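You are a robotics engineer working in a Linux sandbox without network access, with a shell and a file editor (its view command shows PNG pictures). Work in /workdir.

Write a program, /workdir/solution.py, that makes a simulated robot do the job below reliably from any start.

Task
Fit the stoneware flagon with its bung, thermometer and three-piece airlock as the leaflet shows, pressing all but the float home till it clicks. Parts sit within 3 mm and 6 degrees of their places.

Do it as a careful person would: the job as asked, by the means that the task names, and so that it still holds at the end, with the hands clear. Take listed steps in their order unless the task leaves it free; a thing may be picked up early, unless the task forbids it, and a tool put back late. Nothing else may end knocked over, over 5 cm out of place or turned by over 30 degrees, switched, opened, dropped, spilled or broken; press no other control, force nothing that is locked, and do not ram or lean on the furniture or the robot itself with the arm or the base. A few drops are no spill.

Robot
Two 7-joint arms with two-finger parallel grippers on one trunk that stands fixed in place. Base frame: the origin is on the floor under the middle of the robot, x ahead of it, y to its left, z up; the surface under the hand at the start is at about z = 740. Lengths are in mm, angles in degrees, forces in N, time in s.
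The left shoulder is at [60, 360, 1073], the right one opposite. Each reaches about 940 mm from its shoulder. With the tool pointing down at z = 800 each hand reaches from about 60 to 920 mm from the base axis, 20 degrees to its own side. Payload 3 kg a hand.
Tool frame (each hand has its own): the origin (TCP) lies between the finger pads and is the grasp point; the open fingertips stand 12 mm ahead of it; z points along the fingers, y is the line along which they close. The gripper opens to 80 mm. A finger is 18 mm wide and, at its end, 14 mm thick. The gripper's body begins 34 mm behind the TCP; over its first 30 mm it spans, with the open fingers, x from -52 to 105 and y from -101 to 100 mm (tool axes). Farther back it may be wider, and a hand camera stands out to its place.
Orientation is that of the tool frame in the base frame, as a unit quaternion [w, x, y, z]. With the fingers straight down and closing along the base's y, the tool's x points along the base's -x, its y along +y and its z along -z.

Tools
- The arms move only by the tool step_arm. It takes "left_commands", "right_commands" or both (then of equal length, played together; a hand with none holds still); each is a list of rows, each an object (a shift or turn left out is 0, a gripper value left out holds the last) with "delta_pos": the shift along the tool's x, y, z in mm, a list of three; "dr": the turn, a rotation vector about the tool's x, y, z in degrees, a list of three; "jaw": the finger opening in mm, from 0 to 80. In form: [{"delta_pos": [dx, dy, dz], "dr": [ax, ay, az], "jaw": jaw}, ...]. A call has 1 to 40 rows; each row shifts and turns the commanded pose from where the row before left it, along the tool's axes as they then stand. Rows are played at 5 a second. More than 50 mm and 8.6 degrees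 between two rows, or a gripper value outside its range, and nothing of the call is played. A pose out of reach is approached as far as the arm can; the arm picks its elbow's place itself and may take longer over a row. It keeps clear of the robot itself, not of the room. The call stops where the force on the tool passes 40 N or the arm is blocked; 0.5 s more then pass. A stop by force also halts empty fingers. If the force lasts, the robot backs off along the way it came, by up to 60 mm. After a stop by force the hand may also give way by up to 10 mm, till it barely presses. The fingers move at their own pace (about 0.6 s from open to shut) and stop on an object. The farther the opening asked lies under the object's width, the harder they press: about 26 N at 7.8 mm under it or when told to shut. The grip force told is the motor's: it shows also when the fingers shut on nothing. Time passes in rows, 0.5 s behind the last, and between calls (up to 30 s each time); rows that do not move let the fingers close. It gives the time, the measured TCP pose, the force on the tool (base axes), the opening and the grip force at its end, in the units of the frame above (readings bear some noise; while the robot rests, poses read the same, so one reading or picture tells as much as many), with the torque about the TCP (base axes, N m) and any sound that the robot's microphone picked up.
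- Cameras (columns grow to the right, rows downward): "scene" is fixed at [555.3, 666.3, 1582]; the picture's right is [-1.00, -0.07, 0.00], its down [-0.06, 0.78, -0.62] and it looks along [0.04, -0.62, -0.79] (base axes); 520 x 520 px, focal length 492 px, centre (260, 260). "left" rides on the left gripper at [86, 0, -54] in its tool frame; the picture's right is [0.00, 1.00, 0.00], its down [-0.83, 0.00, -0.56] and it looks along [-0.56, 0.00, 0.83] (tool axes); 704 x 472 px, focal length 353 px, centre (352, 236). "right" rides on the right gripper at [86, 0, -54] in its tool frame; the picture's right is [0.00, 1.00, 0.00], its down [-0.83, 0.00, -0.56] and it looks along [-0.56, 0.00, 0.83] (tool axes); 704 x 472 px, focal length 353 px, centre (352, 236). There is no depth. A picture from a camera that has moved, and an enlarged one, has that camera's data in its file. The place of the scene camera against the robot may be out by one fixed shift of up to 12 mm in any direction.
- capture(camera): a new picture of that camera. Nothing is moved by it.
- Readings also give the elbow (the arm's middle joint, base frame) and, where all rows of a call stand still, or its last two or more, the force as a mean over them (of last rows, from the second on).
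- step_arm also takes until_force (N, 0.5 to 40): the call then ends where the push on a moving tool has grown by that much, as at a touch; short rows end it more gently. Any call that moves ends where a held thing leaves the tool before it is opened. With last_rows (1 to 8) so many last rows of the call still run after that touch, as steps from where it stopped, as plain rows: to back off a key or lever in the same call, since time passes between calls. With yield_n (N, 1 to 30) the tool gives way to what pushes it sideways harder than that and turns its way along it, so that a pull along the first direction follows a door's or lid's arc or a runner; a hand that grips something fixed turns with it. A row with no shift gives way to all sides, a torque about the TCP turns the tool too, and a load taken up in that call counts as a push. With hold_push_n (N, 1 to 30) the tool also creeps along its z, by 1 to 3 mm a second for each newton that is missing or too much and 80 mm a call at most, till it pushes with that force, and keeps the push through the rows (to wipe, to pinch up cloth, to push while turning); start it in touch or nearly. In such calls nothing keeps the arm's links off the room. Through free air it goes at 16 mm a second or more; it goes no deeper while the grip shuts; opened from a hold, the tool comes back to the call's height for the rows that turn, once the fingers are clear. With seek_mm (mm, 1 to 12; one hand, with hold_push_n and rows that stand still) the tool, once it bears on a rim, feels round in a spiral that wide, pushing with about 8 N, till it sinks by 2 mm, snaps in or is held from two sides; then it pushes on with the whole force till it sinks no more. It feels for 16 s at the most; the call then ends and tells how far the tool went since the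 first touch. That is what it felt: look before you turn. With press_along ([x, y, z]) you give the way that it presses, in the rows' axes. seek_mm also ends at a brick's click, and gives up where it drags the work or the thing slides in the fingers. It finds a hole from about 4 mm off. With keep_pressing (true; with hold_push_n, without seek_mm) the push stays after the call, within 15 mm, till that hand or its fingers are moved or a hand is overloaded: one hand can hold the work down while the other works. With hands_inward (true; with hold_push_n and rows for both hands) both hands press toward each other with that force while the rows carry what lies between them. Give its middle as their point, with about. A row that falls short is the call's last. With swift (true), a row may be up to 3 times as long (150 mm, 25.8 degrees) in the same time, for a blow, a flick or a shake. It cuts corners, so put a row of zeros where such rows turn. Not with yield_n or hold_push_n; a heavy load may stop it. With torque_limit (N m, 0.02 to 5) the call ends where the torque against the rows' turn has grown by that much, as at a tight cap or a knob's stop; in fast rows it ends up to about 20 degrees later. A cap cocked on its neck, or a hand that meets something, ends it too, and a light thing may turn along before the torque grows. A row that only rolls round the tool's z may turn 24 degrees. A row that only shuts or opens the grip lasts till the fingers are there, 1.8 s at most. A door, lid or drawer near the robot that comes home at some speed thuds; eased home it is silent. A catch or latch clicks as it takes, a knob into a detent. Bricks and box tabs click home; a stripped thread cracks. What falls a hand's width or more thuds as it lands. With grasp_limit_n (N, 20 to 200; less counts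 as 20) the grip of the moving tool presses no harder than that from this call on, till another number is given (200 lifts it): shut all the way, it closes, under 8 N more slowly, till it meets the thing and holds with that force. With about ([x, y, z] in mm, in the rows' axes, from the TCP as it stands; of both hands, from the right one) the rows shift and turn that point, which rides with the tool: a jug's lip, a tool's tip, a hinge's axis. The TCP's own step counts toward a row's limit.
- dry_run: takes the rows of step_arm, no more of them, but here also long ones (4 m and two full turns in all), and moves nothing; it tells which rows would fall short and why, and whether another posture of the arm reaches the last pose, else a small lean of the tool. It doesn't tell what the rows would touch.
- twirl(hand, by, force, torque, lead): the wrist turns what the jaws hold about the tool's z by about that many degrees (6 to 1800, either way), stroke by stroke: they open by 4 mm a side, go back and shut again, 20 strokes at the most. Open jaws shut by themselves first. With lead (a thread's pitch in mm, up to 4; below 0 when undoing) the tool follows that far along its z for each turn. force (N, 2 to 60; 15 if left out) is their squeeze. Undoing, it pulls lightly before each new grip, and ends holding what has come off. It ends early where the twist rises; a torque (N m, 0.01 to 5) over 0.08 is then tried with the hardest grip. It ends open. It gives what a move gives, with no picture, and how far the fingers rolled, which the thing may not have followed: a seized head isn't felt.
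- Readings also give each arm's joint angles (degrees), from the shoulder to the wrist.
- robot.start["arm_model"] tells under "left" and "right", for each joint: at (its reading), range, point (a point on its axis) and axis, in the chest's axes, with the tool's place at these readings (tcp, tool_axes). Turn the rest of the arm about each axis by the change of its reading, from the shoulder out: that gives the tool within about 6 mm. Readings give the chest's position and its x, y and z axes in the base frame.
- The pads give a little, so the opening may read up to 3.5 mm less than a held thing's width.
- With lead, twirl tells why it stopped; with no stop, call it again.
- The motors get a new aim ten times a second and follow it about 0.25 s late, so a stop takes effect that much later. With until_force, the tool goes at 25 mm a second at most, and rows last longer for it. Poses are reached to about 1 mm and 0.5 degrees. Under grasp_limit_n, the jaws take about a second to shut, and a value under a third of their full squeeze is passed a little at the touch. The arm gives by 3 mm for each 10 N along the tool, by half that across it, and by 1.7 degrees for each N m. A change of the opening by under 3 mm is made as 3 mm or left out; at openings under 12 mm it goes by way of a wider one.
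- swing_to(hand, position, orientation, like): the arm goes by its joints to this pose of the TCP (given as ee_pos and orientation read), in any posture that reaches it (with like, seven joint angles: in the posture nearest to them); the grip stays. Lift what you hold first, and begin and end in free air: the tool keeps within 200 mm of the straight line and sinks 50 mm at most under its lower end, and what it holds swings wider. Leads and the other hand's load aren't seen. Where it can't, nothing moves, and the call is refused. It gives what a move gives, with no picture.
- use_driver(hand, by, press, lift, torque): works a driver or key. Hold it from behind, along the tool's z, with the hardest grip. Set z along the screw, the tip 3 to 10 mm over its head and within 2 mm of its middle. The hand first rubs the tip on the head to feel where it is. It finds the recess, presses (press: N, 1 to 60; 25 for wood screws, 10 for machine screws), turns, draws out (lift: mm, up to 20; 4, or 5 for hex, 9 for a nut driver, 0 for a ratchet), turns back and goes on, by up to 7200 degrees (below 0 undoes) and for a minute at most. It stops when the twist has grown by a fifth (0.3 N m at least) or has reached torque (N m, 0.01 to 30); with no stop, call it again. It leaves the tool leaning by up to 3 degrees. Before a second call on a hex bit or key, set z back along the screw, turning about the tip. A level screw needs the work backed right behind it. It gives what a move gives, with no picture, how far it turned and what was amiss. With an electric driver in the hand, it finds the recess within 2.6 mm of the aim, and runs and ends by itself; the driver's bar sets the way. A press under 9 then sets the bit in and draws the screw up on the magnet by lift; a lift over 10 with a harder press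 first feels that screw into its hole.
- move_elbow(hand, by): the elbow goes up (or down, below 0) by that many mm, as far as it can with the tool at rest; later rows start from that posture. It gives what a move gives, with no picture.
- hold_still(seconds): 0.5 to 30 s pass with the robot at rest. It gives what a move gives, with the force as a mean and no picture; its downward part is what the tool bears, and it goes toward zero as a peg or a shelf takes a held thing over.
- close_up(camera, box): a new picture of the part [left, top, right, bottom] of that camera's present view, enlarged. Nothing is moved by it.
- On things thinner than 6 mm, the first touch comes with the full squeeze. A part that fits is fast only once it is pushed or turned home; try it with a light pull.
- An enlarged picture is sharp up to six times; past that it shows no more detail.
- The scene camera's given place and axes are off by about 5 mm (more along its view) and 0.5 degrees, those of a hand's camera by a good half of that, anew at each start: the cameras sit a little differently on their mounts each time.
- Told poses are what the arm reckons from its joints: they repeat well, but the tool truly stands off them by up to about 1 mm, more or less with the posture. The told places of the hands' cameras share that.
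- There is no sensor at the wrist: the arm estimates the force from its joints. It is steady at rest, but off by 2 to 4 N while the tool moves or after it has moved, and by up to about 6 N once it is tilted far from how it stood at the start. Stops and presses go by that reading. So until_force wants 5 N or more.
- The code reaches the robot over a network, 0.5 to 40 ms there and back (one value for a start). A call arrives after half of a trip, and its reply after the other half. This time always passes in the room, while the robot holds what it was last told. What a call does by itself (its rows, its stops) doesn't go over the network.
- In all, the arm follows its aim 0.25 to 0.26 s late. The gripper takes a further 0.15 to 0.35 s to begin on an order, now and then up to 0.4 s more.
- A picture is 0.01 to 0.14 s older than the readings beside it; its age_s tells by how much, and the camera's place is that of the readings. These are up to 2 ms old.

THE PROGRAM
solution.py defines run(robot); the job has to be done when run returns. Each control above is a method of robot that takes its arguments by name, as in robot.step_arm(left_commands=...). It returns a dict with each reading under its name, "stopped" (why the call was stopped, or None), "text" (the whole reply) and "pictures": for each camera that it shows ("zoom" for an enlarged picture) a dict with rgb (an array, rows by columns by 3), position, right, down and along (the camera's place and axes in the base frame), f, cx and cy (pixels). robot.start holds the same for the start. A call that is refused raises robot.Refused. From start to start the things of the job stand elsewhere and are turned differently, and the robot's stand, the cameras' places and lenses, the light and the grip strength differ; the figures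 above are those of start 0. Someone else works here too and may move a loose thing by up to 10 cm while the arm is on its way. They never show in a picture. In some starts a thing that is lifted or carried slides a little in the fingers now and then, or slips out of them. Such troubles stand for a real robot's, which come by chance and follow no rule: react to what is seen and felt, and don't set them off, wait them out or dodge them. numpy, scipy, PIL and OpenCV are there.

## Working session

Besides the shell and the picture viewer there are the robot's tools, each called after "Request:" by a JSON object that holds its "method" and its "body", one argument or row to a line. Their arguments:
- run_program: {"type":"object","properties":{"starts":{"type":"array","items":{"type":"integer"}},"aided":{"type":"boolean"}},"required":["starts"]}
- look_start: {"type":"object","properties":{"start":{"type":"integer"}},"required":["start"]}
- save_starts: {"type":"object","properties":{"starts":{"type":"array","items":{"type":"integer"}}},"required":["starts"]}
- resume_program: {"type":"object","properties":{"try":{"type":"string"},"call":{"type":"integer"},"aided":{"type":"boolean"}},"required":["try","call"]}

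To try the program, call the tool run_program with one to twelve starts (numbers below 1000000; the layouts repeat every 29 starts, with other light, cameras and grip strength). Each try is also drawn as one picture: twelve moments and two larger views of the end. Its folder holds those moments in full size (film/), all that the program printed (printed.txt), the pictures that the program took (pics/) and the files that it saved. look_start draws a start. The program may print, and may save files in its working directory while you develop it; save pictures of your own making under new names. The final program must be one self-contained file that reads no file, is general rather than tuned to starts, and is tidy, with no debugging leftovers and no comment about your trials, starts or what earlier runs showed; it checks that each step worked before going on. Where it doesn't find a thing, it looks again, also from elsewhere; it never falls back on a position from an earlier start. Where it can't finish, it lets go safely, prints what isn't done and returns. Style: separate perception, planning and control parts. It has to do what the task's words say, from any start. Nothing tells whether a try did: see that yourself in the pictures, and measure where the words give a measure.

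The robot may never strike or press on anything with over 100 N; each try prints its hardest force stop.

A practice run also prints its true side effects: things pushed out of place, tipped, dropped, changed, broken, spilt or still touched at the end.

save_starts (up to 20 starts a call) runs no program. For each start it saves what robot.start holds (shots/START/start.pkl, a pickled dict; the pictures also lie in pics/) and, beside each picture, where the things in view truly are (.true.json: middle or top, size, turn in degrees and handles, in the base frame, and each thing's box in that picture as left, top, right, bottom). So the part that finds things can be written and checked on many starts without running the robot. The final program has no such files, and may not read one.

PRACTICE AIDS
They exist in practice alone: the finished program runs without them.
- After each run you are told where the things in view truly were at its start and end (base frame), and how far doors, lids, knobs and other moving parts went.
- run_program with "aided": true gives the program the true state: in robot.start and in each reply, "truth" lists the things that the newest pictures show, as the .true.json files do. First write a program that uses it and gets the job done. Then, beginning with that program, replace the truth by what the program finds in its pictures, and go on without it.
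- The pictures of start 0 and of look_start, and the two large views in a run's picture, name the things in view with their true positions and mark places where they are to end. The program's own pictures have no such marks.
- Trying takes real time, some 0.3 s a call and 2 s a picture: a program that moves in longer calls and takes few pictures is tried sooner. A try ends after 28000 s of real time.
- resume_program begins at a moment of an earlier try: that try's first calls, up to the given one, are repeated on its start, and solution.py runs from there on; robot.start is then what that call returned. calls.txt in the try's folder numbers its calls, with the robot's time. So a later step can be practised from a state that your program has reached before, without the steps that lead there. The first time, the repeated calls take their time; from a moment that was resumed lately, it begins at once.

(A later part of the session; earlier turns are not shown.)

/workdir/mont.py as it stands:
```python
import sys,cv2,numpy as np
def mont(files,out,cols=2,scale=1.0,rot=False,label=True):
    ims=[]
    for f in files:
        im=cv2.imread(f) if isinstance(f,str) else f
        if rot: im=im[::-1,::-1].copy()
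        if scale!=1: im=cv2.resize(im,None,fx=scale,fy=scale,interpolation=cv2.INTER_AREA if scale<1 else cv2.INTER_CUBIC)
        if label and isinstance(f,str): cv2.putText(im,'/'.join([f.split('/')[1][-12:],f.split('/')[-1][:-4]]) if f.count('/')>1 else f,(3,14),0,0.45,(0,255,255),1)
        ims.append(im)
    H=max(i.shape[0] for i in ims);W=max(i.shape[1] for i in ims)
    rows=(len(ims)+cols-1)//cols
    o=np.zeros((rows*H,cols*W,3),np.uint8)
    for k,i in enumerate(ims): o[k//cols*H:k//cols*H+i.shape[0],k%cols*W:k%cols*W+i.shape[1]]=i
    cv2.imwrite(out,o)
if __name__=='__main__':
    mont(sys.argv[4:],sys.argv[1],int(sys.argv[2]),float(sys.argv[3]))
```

View /workdir/runs/052_start580000/film.png

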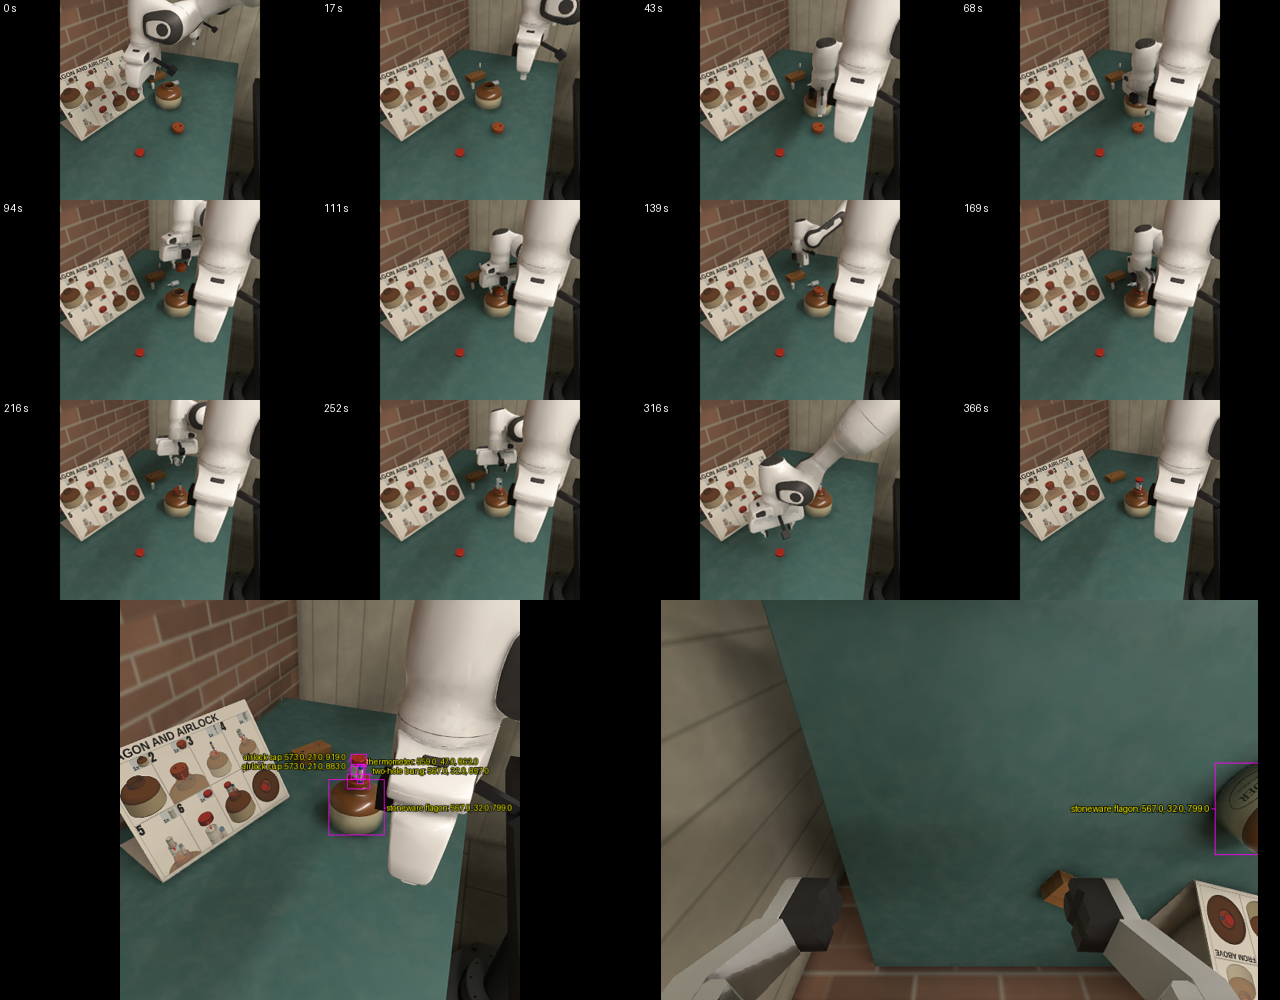

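```bash
cd /workdir && sed -n 70,140p runs/052_start580000/calls.txt | tr '\n' ';' ; ls runs/052_start580000/pics/*.png | xargs -n1 basename | tr '\n' ' '; grep -n "^def \|^class \|^    def " solution.py | sed -n 1,220p
```

```text
70 88.5 s step_arm;71 89.3 s move_elbow;72 89.3 s capture;73 89.4 s close_up;74 89.5 s close_up;75 89.5 s close_up;76 89.6 s close_up;77 90.2 s dry_run;78 91.7 s step_arm;79 92.5 s move_elbow;80 92.5 s capture;81 92.6 s close_up;82 92.7 s close_up;83 94.3 s step_arm;84 96.0 s step_arm;85 96.0 s close_up;86 96.1 s close_up;87 97.6 s step_arm;88 98.5 s step_arm;89 99.4 s step_arm;90 101.5 s step_arm;91 101.6 s close_up;92 102.8 s step_arm;93 103.5 s step_arm;94 104.3 s step_arm;95 105.0 s step_arm;96 105.7 s step_arm;97 106.4 s step_arm;98 107.1 s step_arm;99 107.8 s step_arm;100 108.5 s step_arm;101 109.9 s step_arm;102 111.4 s step_arm;103 112.9 s step_arm;104 114.4 s step_arm;105 115.5 s step_arm;106 116.4 s move_elbow;107 117.9 s step_arm;108 117.9 s close_up;109 124.2 s step_arm;110 124.5 s dry_run;111 128.6 s step_arm;112 129.4 s move_elbow;113 131.2 s step_arm;114 131.2 s capture;115 131.2 s close_up;116 132.4 s step_arm;117 133.6 s step_arm;118 133.7 s close_up;119 136.2 s step_arm;120 136.3 s close_up;121 137.0 s step_arm;122 138.5 s step_arm;123 139.9 s step_arm;124 139.9 s close_up;125 140.3 s dry_run;126 142.1 s step_arm;127 146.4 s step_arm;128 147.2 s move_elbow;129 147.2 s capture;130 147.2 s close_up;131 147.3 s close_up;132 148.7 s step_arm;133 150.0 s step_arm;134 150.1 s close_up;135 150.1 s close_up;136 151.5 s step_arm;137 152.4 s step_arm;138 153.2 s step_arm;139 159.5 s step_arm;140 159.5 s close_up;000_left.png 000_right.png 000_scene.png 007_zoom.png 008_zoom.png 011_zoom.png 012_zoom.png 013_left.png 014_zoom.png 015_zoom.png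 016_zoom.png 017_zoom.png 018_zoom.png 019_zoom.png 020_zoom.png 022_zoom.png 023_zoom.png 024_zoom.png 025_zoom.png 026_zoom.png 032_zoom.png 033_zoom.png 036_zoom.png 037_zoom.png 038_right.png 039_zoom.png 040_zoom.png 048_right.png 049_zoom.png 054_zoom.png 067_right.png 068_zoom.png 072_zoom.png 074_zoom.png 079_zoom.png 085_right.png 086_zoom.png 087_zoom.png 088_zoom.png 089_zoom.png 093_right.png 094_zoom.png 095_zoom.png 099_zoom.png 100_zoom.png 106_zoom.png 126_zoom.png 134_right.png 135_zoom.png 138_zoom.png 140_zoom.png 145_zoom.png 151_right.png 152_zoom.png 153_zoom.png 156_zoom.png 157_zoom.png 163_zoom.png 182_zoom.png 190_right.png 191_zoom.png 195_zoom.png 197_zoom.png 202_zoom.png 208_right.png 209_zoom.png 210_zoom.png 217_right.png 218_zoom.png 224_zoom.png 243_zoom.png 254_right.png 255_zoom.png 258_zoom.png 260_zoom.png 264_zoom.png 270_right.png 271_zoom.png 272_zoom.png 275_zoom.png 276_zoom.png 288_zoom.png 296_left.png 297_zoom.png 299_zoom.png 301_zoom.png 305_zoom.png 311_left.png 312_zoom.png 313_zoom.png 315_zoom.png 316_zoom.png 321_zoom.png 339_zoom.png 23:def unit(v):
28:def make_pose(position=(0, 0, 0), rotation=np.eye(3)):
34:def turn(axis, degrees):
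38:def turn_between(first, second):
43:def axes_along(z, x_hint=None):
52:def heading(degrees):
56:def bearing(vector):
60:def angle(a, b):
64:def carry(pose, points):
68:def into(pose, points):
72:def shifted(pose, shift):
76:def inverse(pose):
107:def edge_run(points, tangents, outward, colour):
113:def straight_run(start, end, outward, colour, spacing):
120:def joined(runs):
124:def picked(edges, keep):
128:def placed(edges, pose):
133:def circle(radius, spacing):
141:class Solid:
144:    def members(self, pose):
147:    def openings(self, eye, spacing):
150:    def blocks_view(self, points, margin):
154:class Lathe(Solid):
162:    def __init__(self, profile, holes=(), inside=(), spin_period=0.0):
172:    def hull(self):
177:    def radius_at(self, heights):
181:    def contains(self, points, margin=0.0):
187:    def blocks_view(self, points, margin):
192:    def distance(self, points):
200:    def edges(self, eye, spacing):
203:    def openings(self, eye, spacing):
222:    def _flanks(self, eye, spacing):
235:    def _rims(self, eye, spacing):
257:class Prism(Solid):
260:    def __init__(self, corners, half_width, colour, seen_face=None):
269:    def hull(self):
272:    def contains(self, points, margin=0.0):
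275:    def distance(self, points):
280:    def edges(self, eye, spacing):
299:class Stack(Solid):
304:    def __init__(self, solids):
309:    def members(self, pose):
312:    def hull(self):
346:class Looks:
368:class Fitting:
392:class Setback(Exception):
396:class Link:
399:    def __init__(self, robot):
403:    def call(self, control, **arguments):
412:    def tool(self, hand):
416:    def opening(self, hand):
419:    def force(self, hand):
422:    def joints(self, hand):
425:    def shoulder(self, hand):
442:def support(fit):
446:def colour_features(rgb):
451:def likeness(features, ranges):
457:def contrast(first, second):
463:def table_gains(rgb):
470:class View:
473:    def __init__(self, picture, pose, gains, screens=(), hand=None):
481:    def project(self, points):
485:    def unsquash(self, tool, opening, width):
492:    def pixels_per_mm(self, point):
495:    def in_frame(self, pixels, border=2):
498:    def on_level(self, pixels, height):
504:    def blurred(self, sigma):
510:    def colours_at(self, pixels, sigma):
518:    def colour_map(self, colour):
522:def hidden(eye, points, solids, margin=0.5):
539:def outline(view, shape, pose, spacing):
546:def seen_edges(view, shape, pose, spacing, others=(), with_openings=True):
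557:def share_in_view(view, shape, pose, others):
564:def picture_normals(view, edges):
573:def edge_evidence(inner, outer, colours):
580:def shifted_evidence(view, edges, shifts, grain):
591:def match_scores(view, shape, pose, shifts, grain, others=(), with_openings=False):
602:def locate_edges(view, edges, reach):
622:def nudged(pose, pivot, change):
628:def fit_pose(views, edges_of, guess, pivot, doubt, reaches, axes=np.eye(3)):
668:def best_spin(view, shape, pose, spacing):
685:def fit_shape(view, shape, guess, doubt, others=(), reach=4.0, axes=np.eye(3)):
690:    def fit(pose, reaches, with_openings):
700:def finger_solids(tool, opening):
705:def finger_edges(opening):
718:def resting_pose(name, lean, yaw, floor=TABLE_Z):
728:def lean_of(pose):
732:def body(name, pose):
736:def at_rest(name, pose):
742:def middle(name, pose):
746:class Scene:
752:    def __init__(self):
761:    def solids(self, but=()):
764:    def obstacles(self, but=()):
767:    def holder(self, name):
770:    def missing(self):
773:    def group(self, name):
777:    def assembly(self):
780:    def forget(self, name):
783:    def place(self, name, pose):
790:    def turn_holes(self, hole_line):
794:    def off_seat(self, name):
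800:    def seat(self, name):
804:    def entrance(self, name):
807:    def top(self):
813:    def floor_under(self, point):
820:    def edge_gap(self, points, ways=slice(None)):
824:    def gap_to_things(self, points, but):
829:    def widen_table(self, view):
838:    def marked_spots(self, view, name, height, propped):
855:    def stances(self, name, propped):
864:    def candidates(self, view, name, propped):
880:    def is_plausible(self, view, name, fit):
891:    def is_gone(self, view, name):
900:def better(fit, other):
905:def bore_shade(view, pose, radius):
913:def has_plain_top(view, shape, pose):
922:def end_for_end(name, pose):
926:def right_way_round(view, name, fit, fit_from, others):
940:def fit_loose(view, name, guess, others, propped=False):
945:    def fit_from(pose):
954:def within_pads(name, pose, pad):
960:def fit_held(view, name, tool, expected, others):
973:    def fit_from(pose, reach=3.0):
983:def camera_pose(picture):
987:class Eyes:
990:    def __init__(self, link, scene):
1000:    def _view(self, hand, picture, pose=None):
1009:    def wide(self, hand):
1014:    def zoom(self, hand, points, margin):
1024:    def zoom_on(self, hand, name, pose, margin=10):
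1027:    def finger_views(self, hand):
1033:    def calibrate(self, hand, finger_views):
1042:    def confirm(self, hand, name, leeway=0.0):
1053:    def confirm_assembly(self, hand):
1065:    def search(self, view, name, propped=False):
1083:    def find(self, view, name):
1089:    def take_stock(self, hand):
1099:    def track(self, hand, name):
1110:    def measure_hold(self, hand):
1121:    def find_at_seat(self, hand, name):
1166:def station_pose(station):
1170:def station_at(point, in_tool, yaw, tilt):
1177:def at_height(station, height):
1181:def nearest_turn(degrees, near, period=360.0):
1185:def upright_tilt(hold):
1190:def centred(hold):
1196:def between(start, goal, count):
1200:def along(corners):
1204:def rows_through(start, poses):
1210:def hand_balls(openings):
1227:def lowest_height(station, balls):
1232:def is_leaning(pose):
1236:def pad_dip(rotation, way):
1241:class Planner:
1244:    def __init__(self, link, scene):
1248:    def without(self, name):
1256:    def arm_bearing(self, hand, position):
1259:    def station(self, hand):
1266:    def wrist_turn(self, hand, station):
1269:    def yaws(self, hand, position, tilt, offset=0.0, step=15):
1275:    def wrist(self, hand, tool):
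1287:    def balls_at(self, hand, stations, balls):
1295:    def gaps(self, hand, stations, balls):
1307:    def strain(self, hand, station):
1319:    def costs(self, hand, stations, balls):
1328:    def load_balls(self, grip, opening=80.0):
1337:    def turning_stations(self, hand, station):
1348:    def clear_height(self, hand, stations, balls):
1353:    def route(self, hand, start, goal, grip=None):
1369:    def in_reach(self, hand, stops):
1385:    def look_station(self, hand, point, station, grip=None):
1399:    def grasp(self, name, yaw, tilt, short, slide):
1410:    def picks(self, name, closely=False):
1429:    def placements(self, hand, name, hold, openings=None):
1445:    def set_downs(self, hand, name, hold):
1465:    def pairs(self, name, placements_for, closely=False):
1476:    def hole_line_for_cup(self):
1485:    def spin_cost(self, name, place):
1490:    def with_look(self, option, name, grip=None):
1495:    def first_in_reach(self, plans, limit=30):
1509:    def pick_to_fit(self, name, closely):
1519:    def pick_to_move(self, name, closely):
1530:    def pick(self, name):
1535:    def place_held(self, hand):
1544:    def set_down_held(self, hand):
1549:    def freeing_push(self, name, way):
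1563:    def sweep(self, name):
1588:    def tamp(self, name, opening):
1623:class Arms:
1626:    def __init__(self, link, scene, planner):
1629:    def play(self, hand, rows, **limits):
1642:    def set_jaws(self, hand, opening):
1645:    def move(self, hand, goal, **limits):
1655:    def go(self, hand, goal):
1662:    def follow(self, hand, route):
1669:    def shift(self, hand, shift, step=5.0, **limits):
1675:    def bring(self, hand, in_tool, point, **limits):
1679:    def set_upright(self, hand, hold, point):
1689:    def feel_in(self, hand):
1693:    def press(self, hand, most):
1702:    def raise_elbow(self, hand):
1709:    def park(self, hand):
1723:class Job:
1726:    def __init__(self, robot):
1736:    def calibrate(self, hand):
1744:    def survey(self, names):
1760:    def visit(self, option):
1769:    def track(self, hand, name):
1779:    def sweep(self, name):
1795:    def aim(self, name, pick):
1805:    def pick_up(self, name, pick):
1829:    def check_hold(self, hand):
1834:    def let_go(self, hand):
1838:    def set_down(self, hand):
1853:    def sunk(self, hand):
1858:    def check_upright(self, hand):
1863:    def enter(self, hand, name, short):
1888:    def insert(self, hand):
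1916:    def tamp(self, name):
```

```bash
cd /workdir && R=runs/052_start580000 && python3 mont.py v/x.png 3 0.7 $R/pics/013_left.png $R/pics/038_right.png $R/pics/048_right.png $R/pics/054_zoom.png $R/pics/067_right.png $R/pics/072_zoom.png $R/pics/074_zoom.png $R/pics/079_zoom.png $R/pics/085_right.png && python3 mont.py v/y.png 3 1.0 $R/film/01_17s.png $R/film/02_43s.png $R/film/03_68s.png $R/film/04_94s.png $R/film/05_111s.png $R/film/06_139s.png && sed -n 1623,1830p solution.py
```

```text
class Arms:
    """Moves the hands, and notices when a move is stopped or a part is lost."""

    def __init__(self, link, scene, planner):
        self.link, self.scene, self.planner = link, scene, planner

    def play(self, hand, rows, **limits):
        """Play rows; gives why they were stopped, if they were."""
        stopped = None
        while rows and not stopped:
            stopped = self.link.call("step_arm", **{f"{hand}_commands": rows[:40]}, **limits)["stopped"]
            rows = rows[40:]
        if hand in self.scene.grips:
            if stopped and "left the tool" in stopped:
                self.link.call("hold_still", seconds=1.0)       # empty fingers shut in this time
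            if self.link.opening(hand) < 2.0:
                raise Setback(f"the {self.scene.grips.pop(hand)[0]} slipped out of the fingers")
        return stopped

    def set_jaws(self, hand, opening):
        self.play(hand, [{"jaw": float(np.clip(opening, 0, 80))}, {}, {}])

    def move(self, hand, goal, **limits):
        """Go straight to a station, easing in and out; gives why the move was stopped, if it was."""
        start = self.planner.station(hand)
        way, swing = np.linalg.norm((goal - start)[:3]), np.linalg.norm((goal - start)[3:])
        if way < 2.5 and swing < 1:
            return None
        share = np.linspace(0, 1, 2 + int(max(way / (22 if hand in self.scene.grips else 30), swing / 5.2)))[1:]
        poses = [station_pose(start + (goal - start) * part) for part in share ** 2 * (3 - 2 * share)]
        return self.play(hand, rows_through(self.link.tool(hand), [station_pose(start)] + poses), **limits)

    def go(self, hand, goal):
        """Go to a station by a way that is clear of the things."""
        route = self.planner.route(hand, self.planner.station(hand), goal, self.scene.grips.get(hand))
        if route is None:
            raise Setback("there is no free way")
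        self.follow(hand, route)

    def follow(self, hand, route):
        """Go through the stations, and to the last one gently."""
        for station in route:
            stopped = self.move(hand, station, **({"until_force": 12} if station is route[-1] else {}))
            if stopped or np.abs(self.planner.station(hand) - station).max() > 10:
                raise Setback(f"the {hand} hand did not arrive ({stopped})")

    def shift(self, hand, shift, step=5.0, **limits):
        """Move by a short way in the base frame, without turning."""
        count = 1 + int(np.linalg.norm(shift) / step)
        row = {"delta_pos": (np.asarray(shift) @ self.link.tool(hand)[:3, :3] / count).tolist()}
        return self.play(hand, [row] * count, **limits)

    def bring(self, hand, in_tool, point, **limits):
        """Shift a point of the tool frame to a point of the base frame."""
        return self.shift(hand, point - carry(self.link.tool(hand), in_tool), **limits)

    def set_upright(self, hand, hold, point):
        """Stand the held part upright, with its tip at the point."""
        tool = self.link.tool(hand)
        axis = (tool @ hold)[:3, 2]
        swing = unit(np.cross(axis, Z)) * angle(axis, Z)
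        tip = carry(tool, hold[:3, 3])
        poses = [nudged(tool, tip, change) for change in
                 between(np.zeros(6), np.append(point - tip, swing), 2 + int(angle(axis, Z) / 3))]
        self.play(hand, rows_through(tool, poses))

    def feel_in(self, hand):
        """Bear down lightly and feel round till the held part sinks onto its seat."""
        self.play(hand, [{}] * 3, hold_push_n=8, seek_mm=4, press_along=(-self.link.tool(hand)[2, :3]).tolist())

    def press(self, hand, most):
        """Push down in small steps, by so much at most, till it clicks or is hard; ease off and give the force."""
        start, pushed, hardest = self.link.tool(hand)[2, 3], 0.0, 0.0
        while not self.link.clicks and hardest < MAX_PUSH and start - self.link.tool(hand)[2, 3] < most and pushed < 45:
            self.shift(hand, -1.2 * Z)
            pushed, hardest = pushed + 1.2, max(hardest, self.link.force(hand)[2])
        self.shift(hand, Z * (pushed - (start - self.link.tool(hand)[2, 3]) + 1.5), step=3.0)
        return hardest

    def raise_elbow(self, hand):
        """Take the posture that the planner reckons with."""
        for _ in range(4):
            before = self.link.reading[f"{hand}_elbow"][2]
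            if self.link.call("move_elbow", hand=hand, by=150)[f"{hand}_elbow"][2] < before + 6:
                break

    def park(self, hand):
        if np.abs(self.planner.station(hand) - PARKING[hand]).max() < 10:
            return
        try:
            self.go(hand, PARKING[hand])
        except Setback:
            if self.link.tool(hand)[2, 3] < self.scene.top() + 70:
                raise
            self.link.call("swing_to", hand=hand, position=PARKING[hand][:3].tolist(), orientation=[0, 0, 1, 0],
                           like=EASY_POSTURE)
        if abs(self.link.joints(hand)[2]) > 18:
            self.raise_elbow(hand)


class Job:
    """The steps of the leaflet, each checked before the next."""

    def __init__(self, robot):
        self.link, self.scene = Link(robot), Scene()
        self.eyes, self.planner = Eyes(self.link, self.scene), Planner(self.link, self.scene)
        self.arms = Arms(self.link, self.scene, self.planner)
        self.calibrated = set()
        self.viewed = Counter()     # how often the present step has used each viewpoint
        self.grip_uses = 0          # how often the held part has been brought to its seat with the present grip

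    # -- finding

    def calibrate(self, hand):
        views = {}
        for opening in (20, 80):
            self.arms.set_jaws(hand, opening)
            views.update(self.eyes.finger_views(hand))
        if self.eyes.calibrate(hand, views):
            self.calibrated.add(hand)

    def survey(self, names):
        """Look from one viewpoint after another, the fresh ones first, till these things are found."""
        for index in sorted(range(len(VIEWPOINTS)), key=self.viewed.__getitem__):
            if len(self.calibrated) == 2 and all(name in self.scene.poses for name in names):
                return
            hand, station = VIEWPOINTS[index]
            self.viewed[index] += 1
            self.arms.park(OTHER[hand])
            if hand not in self.scene.grips and self.planner.in_reach(hand, [(station, None)]):
                self.arms.go(hand, station)
                if hand not in self.calibrated:
                    self.calibrate(hand)
                self.eyes.take_stock(hand)
        if not all(name in self.scene.poses for name in names):
            raise Setback("not found: " + ", ".join(name for name in names if name not in self.scene.poses))

    def visit(self, option):
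        """Bring a hand to the station from which it looks at its work, with the other one out of the way."""
        self.arms.park(OTHER[option.hand])
        self.arms.go(option.hand, option.look)
        if abs(self.link.joints(option.hand)[0]) > 110:     # the shoulder has wound itself up
            self.arms.park(option.hand)
            self.arms.go(option.hand, option.look)
        self.arms.raise_elbow(option.hand)

    def track(self, hand, name):
        """Measure a thing closely from here; gives how far it is from where it was believed to be."""
        before = self.scene.poses[name]
        if not self.eyes.track(hand, name):
            raise Setback(f"the {name} is not where it was")
        after = self.scene.poses[name]
        return np.linalg.norm(after[:3, 3] - before[:3, 3]) + angle(after[:3, 2], before[:3, 2])

    # -- picking up and putting down

    def sweep(self, name):
        """Push a part slowly over the table, to where there is room to take it."""
        option = self.planner.sweep(name)
        if option is None:
            self.scene.forget(name)
            raise Setback(f"the {name} is out of reach")
        self.planner.tried.append(option)
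        self.visit(option)
        if self.track(option.hand, name) > 8:
            raise Setback(f"the {name} has moved")
        self.arms.set_jaws(option.hand, 0)
        self.arms.go(option.hand, option.station)
        self.arms.shift(option.hand, option.push[:3], step=2.0, until_force=8)
        self.scene.poses.pop(name)
        self.arms.shift(option.hand, 60 * Z, step=15.0)

    def aim(self, name, pick):
        """Look at the part from where the hand is, and give the station at which to grip it."""
        if not self.eyes.confirm(pick.hand, name, leeway=0.15):
            self.scene.forget(name)
            raise Setback(f"the {name} is no longer under the fingers")
        station = self.planner.grasp(name, *pick.station[3:], pick.short, pick.slide)
        if np.abs(station - self.planner.station(pick.hand))[[0, 1, 3]].max() > 9:
            raise Setback(f"the {name} has moved")
        return station

    def pick_up(self, name, pick):
        hand = pick.hand
        self.planner.tried.append(pick)
        self.visit(pick)
        self.arms.set_jaws(hand, GRIP_WIDTHS[name] + 20)
        if self.track(hand, name) > 15:
            raise Setback(f"the {name} has moved")
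        station = self.planner.grasp(name, *pick.station[3:], pick.short, pick.slide)
        if self.planner.gaps(hand, [station], hand_balls([self.link.opening(hand)])).min() < 0:
            raise Setback(f"something is in the way of the {name}")
        self.arms.go(hand, at_height(station, body(name, self.scene.poses[name])[:, 2].max() + 28))
        self.arms.follow(hand, [self.aim(name, pick) + 3 * UP])
        self.arms.bring(hand, np.zeros(3), self.aim(name, pick)[:3], until_force=8)
        self.scene.handled.add(name)
        self.arms.set_jaws(hand, 0)
        hold = inverse(self.link.tool(hand)) @ self.scene.poses.pop(name)
        if self.link.opening(hand) < 0.7 * GRIP_WIDTHS[name]:
            raise Setback(f"the fingers missed the {name}")
        self.scene.grips[hand] = name, centred(hold)
        self.link.clicks = self.grip_uses = 0
        self.arms.shift(hand, Z * (45 if name == "thermometer" else 30), step=12.0)
        if "flagon" in self.scene.poses and self.planner.placements(hand, *self.scene.grips[hand]):
            self.check_hold(hand)

    def check_hold(self, hand):
        if not self.eyes.measure_hold(hand):
```

View /workdir/v/x.png

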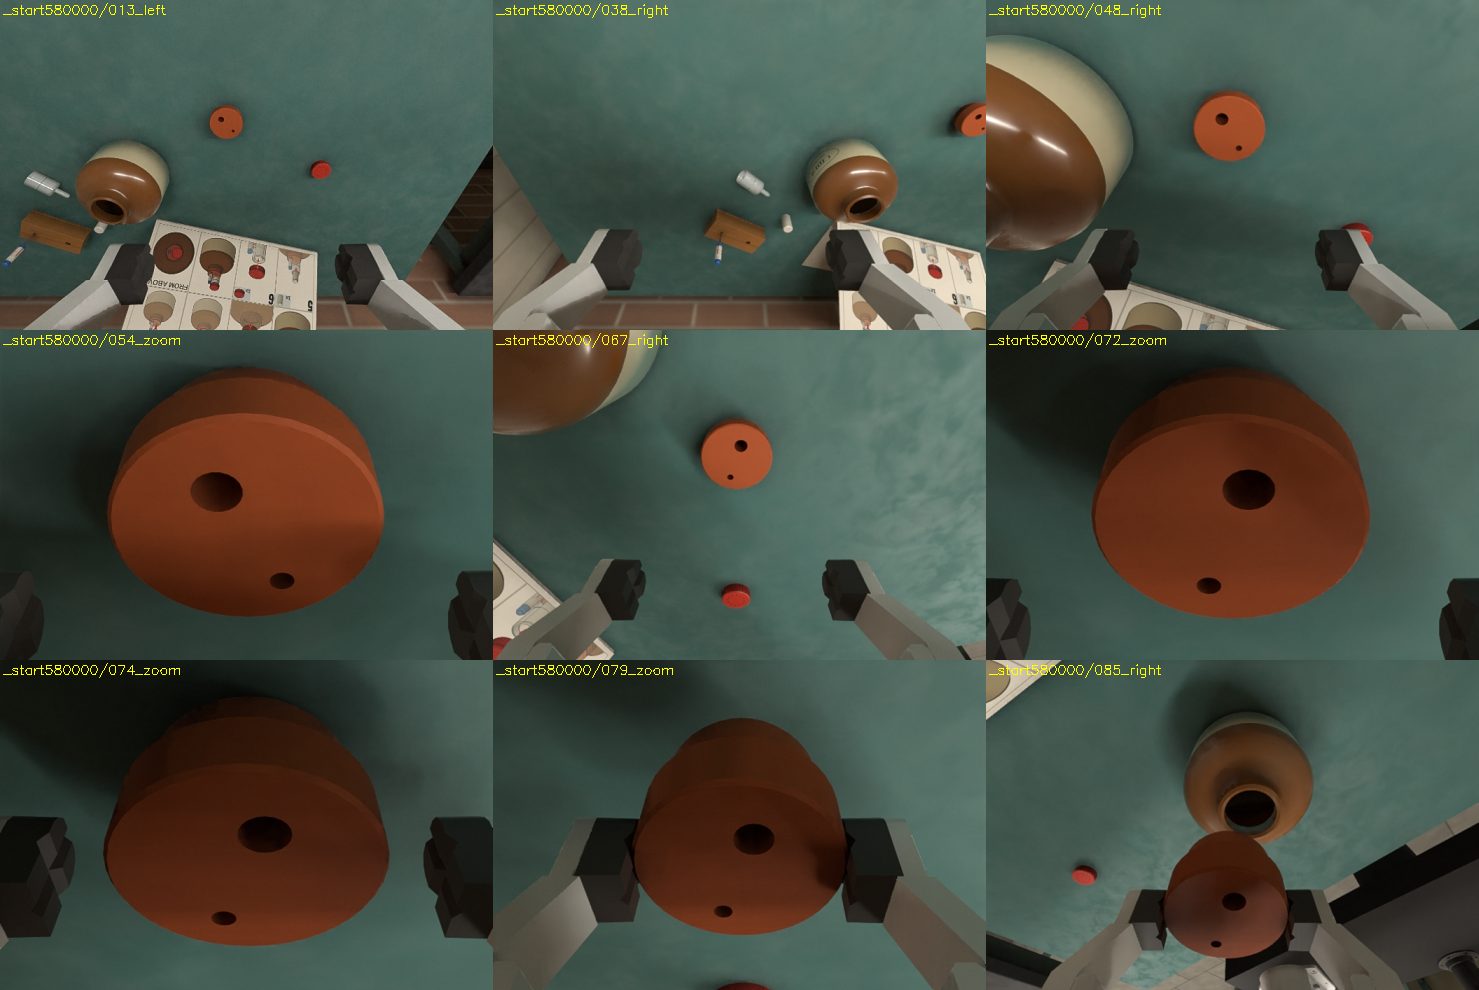

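View /workdir/v/y.png

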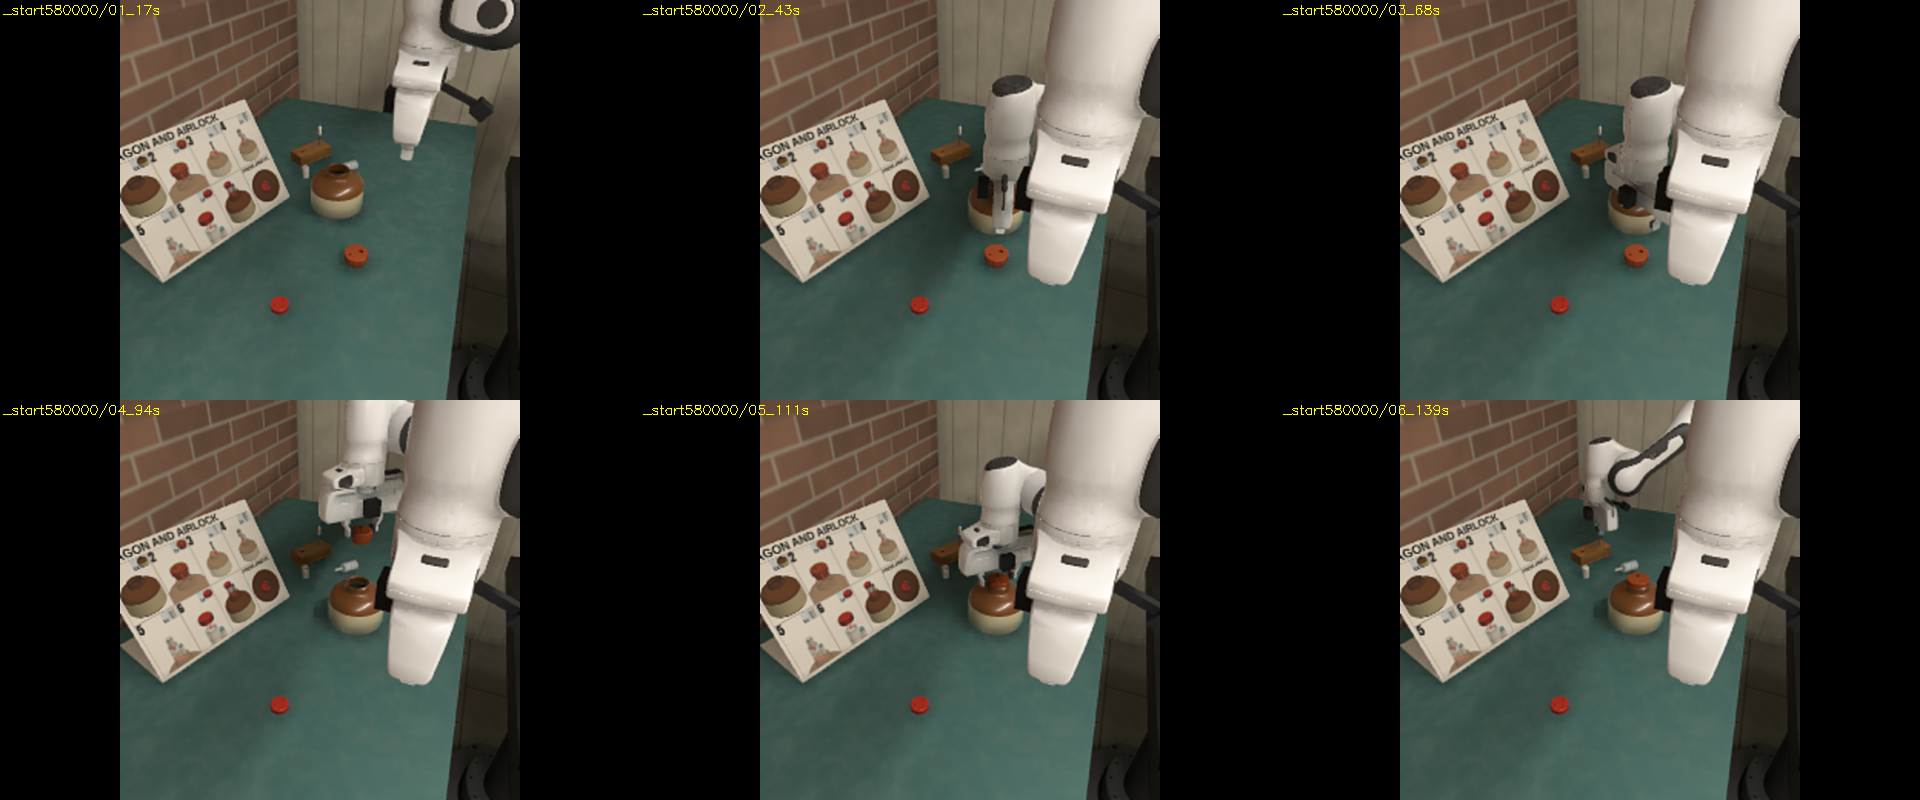

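```bash
cd /workdir && F=""; for r in 051_start290024 052_start580001 052_start580002; do ls runs/$r/pics/*.png | tail -34 | xargs -n1 basename | tr '\n' ' '; echo; cat runs/$r/printed.txt; done; for r in 051_start290024 052_start580001 052_start580002; do python3 mont.py v/f_$r.png 8 0.33 $(ls runs/$r/pics/*zoom.png | tail -32); done
```

```text
182_zoom.png 183_zoom.png 191_right.png 192_zoom.png 197_zoom.png 219_zoom.png 228_right.png 229_zoom.png 234_zoom.png 236_zoom.png 240_zoom.png 246_right.png 247_zoom.png 248_zoom.png 251_zoom.png 252_zoom.png 264_zoom.png 274_right.png 275_zoom.png 279_zoom.png 284_left.png 285_zoom.png 307_right.png 308_zoom.png 312_zoom.png 315_zoom.png 319_zoom.png 324_right.png 325_zoom.png 326_zoom.png 329_zoom.png 330_zoom.png 336_zoom.png 351_zoom.png 
cap: the cap is no longer under the fingers
All parts are fitted.
165_zoom.png 168_zoom.png 171_zoom.png 175_zoom.png 182_left.png 183_zoom.png 184_zoom.png 191_left.png 192_zoom.png 198_zoom.png 220_zoom.png 232_right.png 233_zoom.png 236_zoom.png 238_zoom.png 243_zoom.png 248_right.png 249_zoom.png 250_zoom.png 252_zoom.png 253_zoom.png 264_zoom.png 273_right.png 274_zoom.png 277_zoom.png 279_zoom.png 283_zoom.png 288_right.png 289_zoom.png 290_zoom.png 292_zoom.png 293_zoom.png 299_zoom.png 318_zoom.png 
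All parts are fitted.
351_zoom.png 355_zoom.png 358_zoom.png 375_left.png 376_zoom.png 387_right.png 388_zoom.png 393_zoom.png 395_zoom.png 411_right.png 412_zoom.png 422_right.png 423_zoom.png 427_zoom.png 429_zoom.png 445_right.png 446_zoom.png 457_right.png 458_zoom.png 468_right.png 469_zoom.png 474_zoom.png 476_zoom.png 480_zoom.png 485_right.png 486_zoom.png 487_zoom.png 490_right.png 491_zoom.png 492_zoom.png 496_right.png 497_zoom.png 503_zoom.png 517_zoom.png 
bung: the bung is no longer under the fingers
cap: the cap slipped out of the fingers
cap: the cap has moved
All parts are fitted.
```

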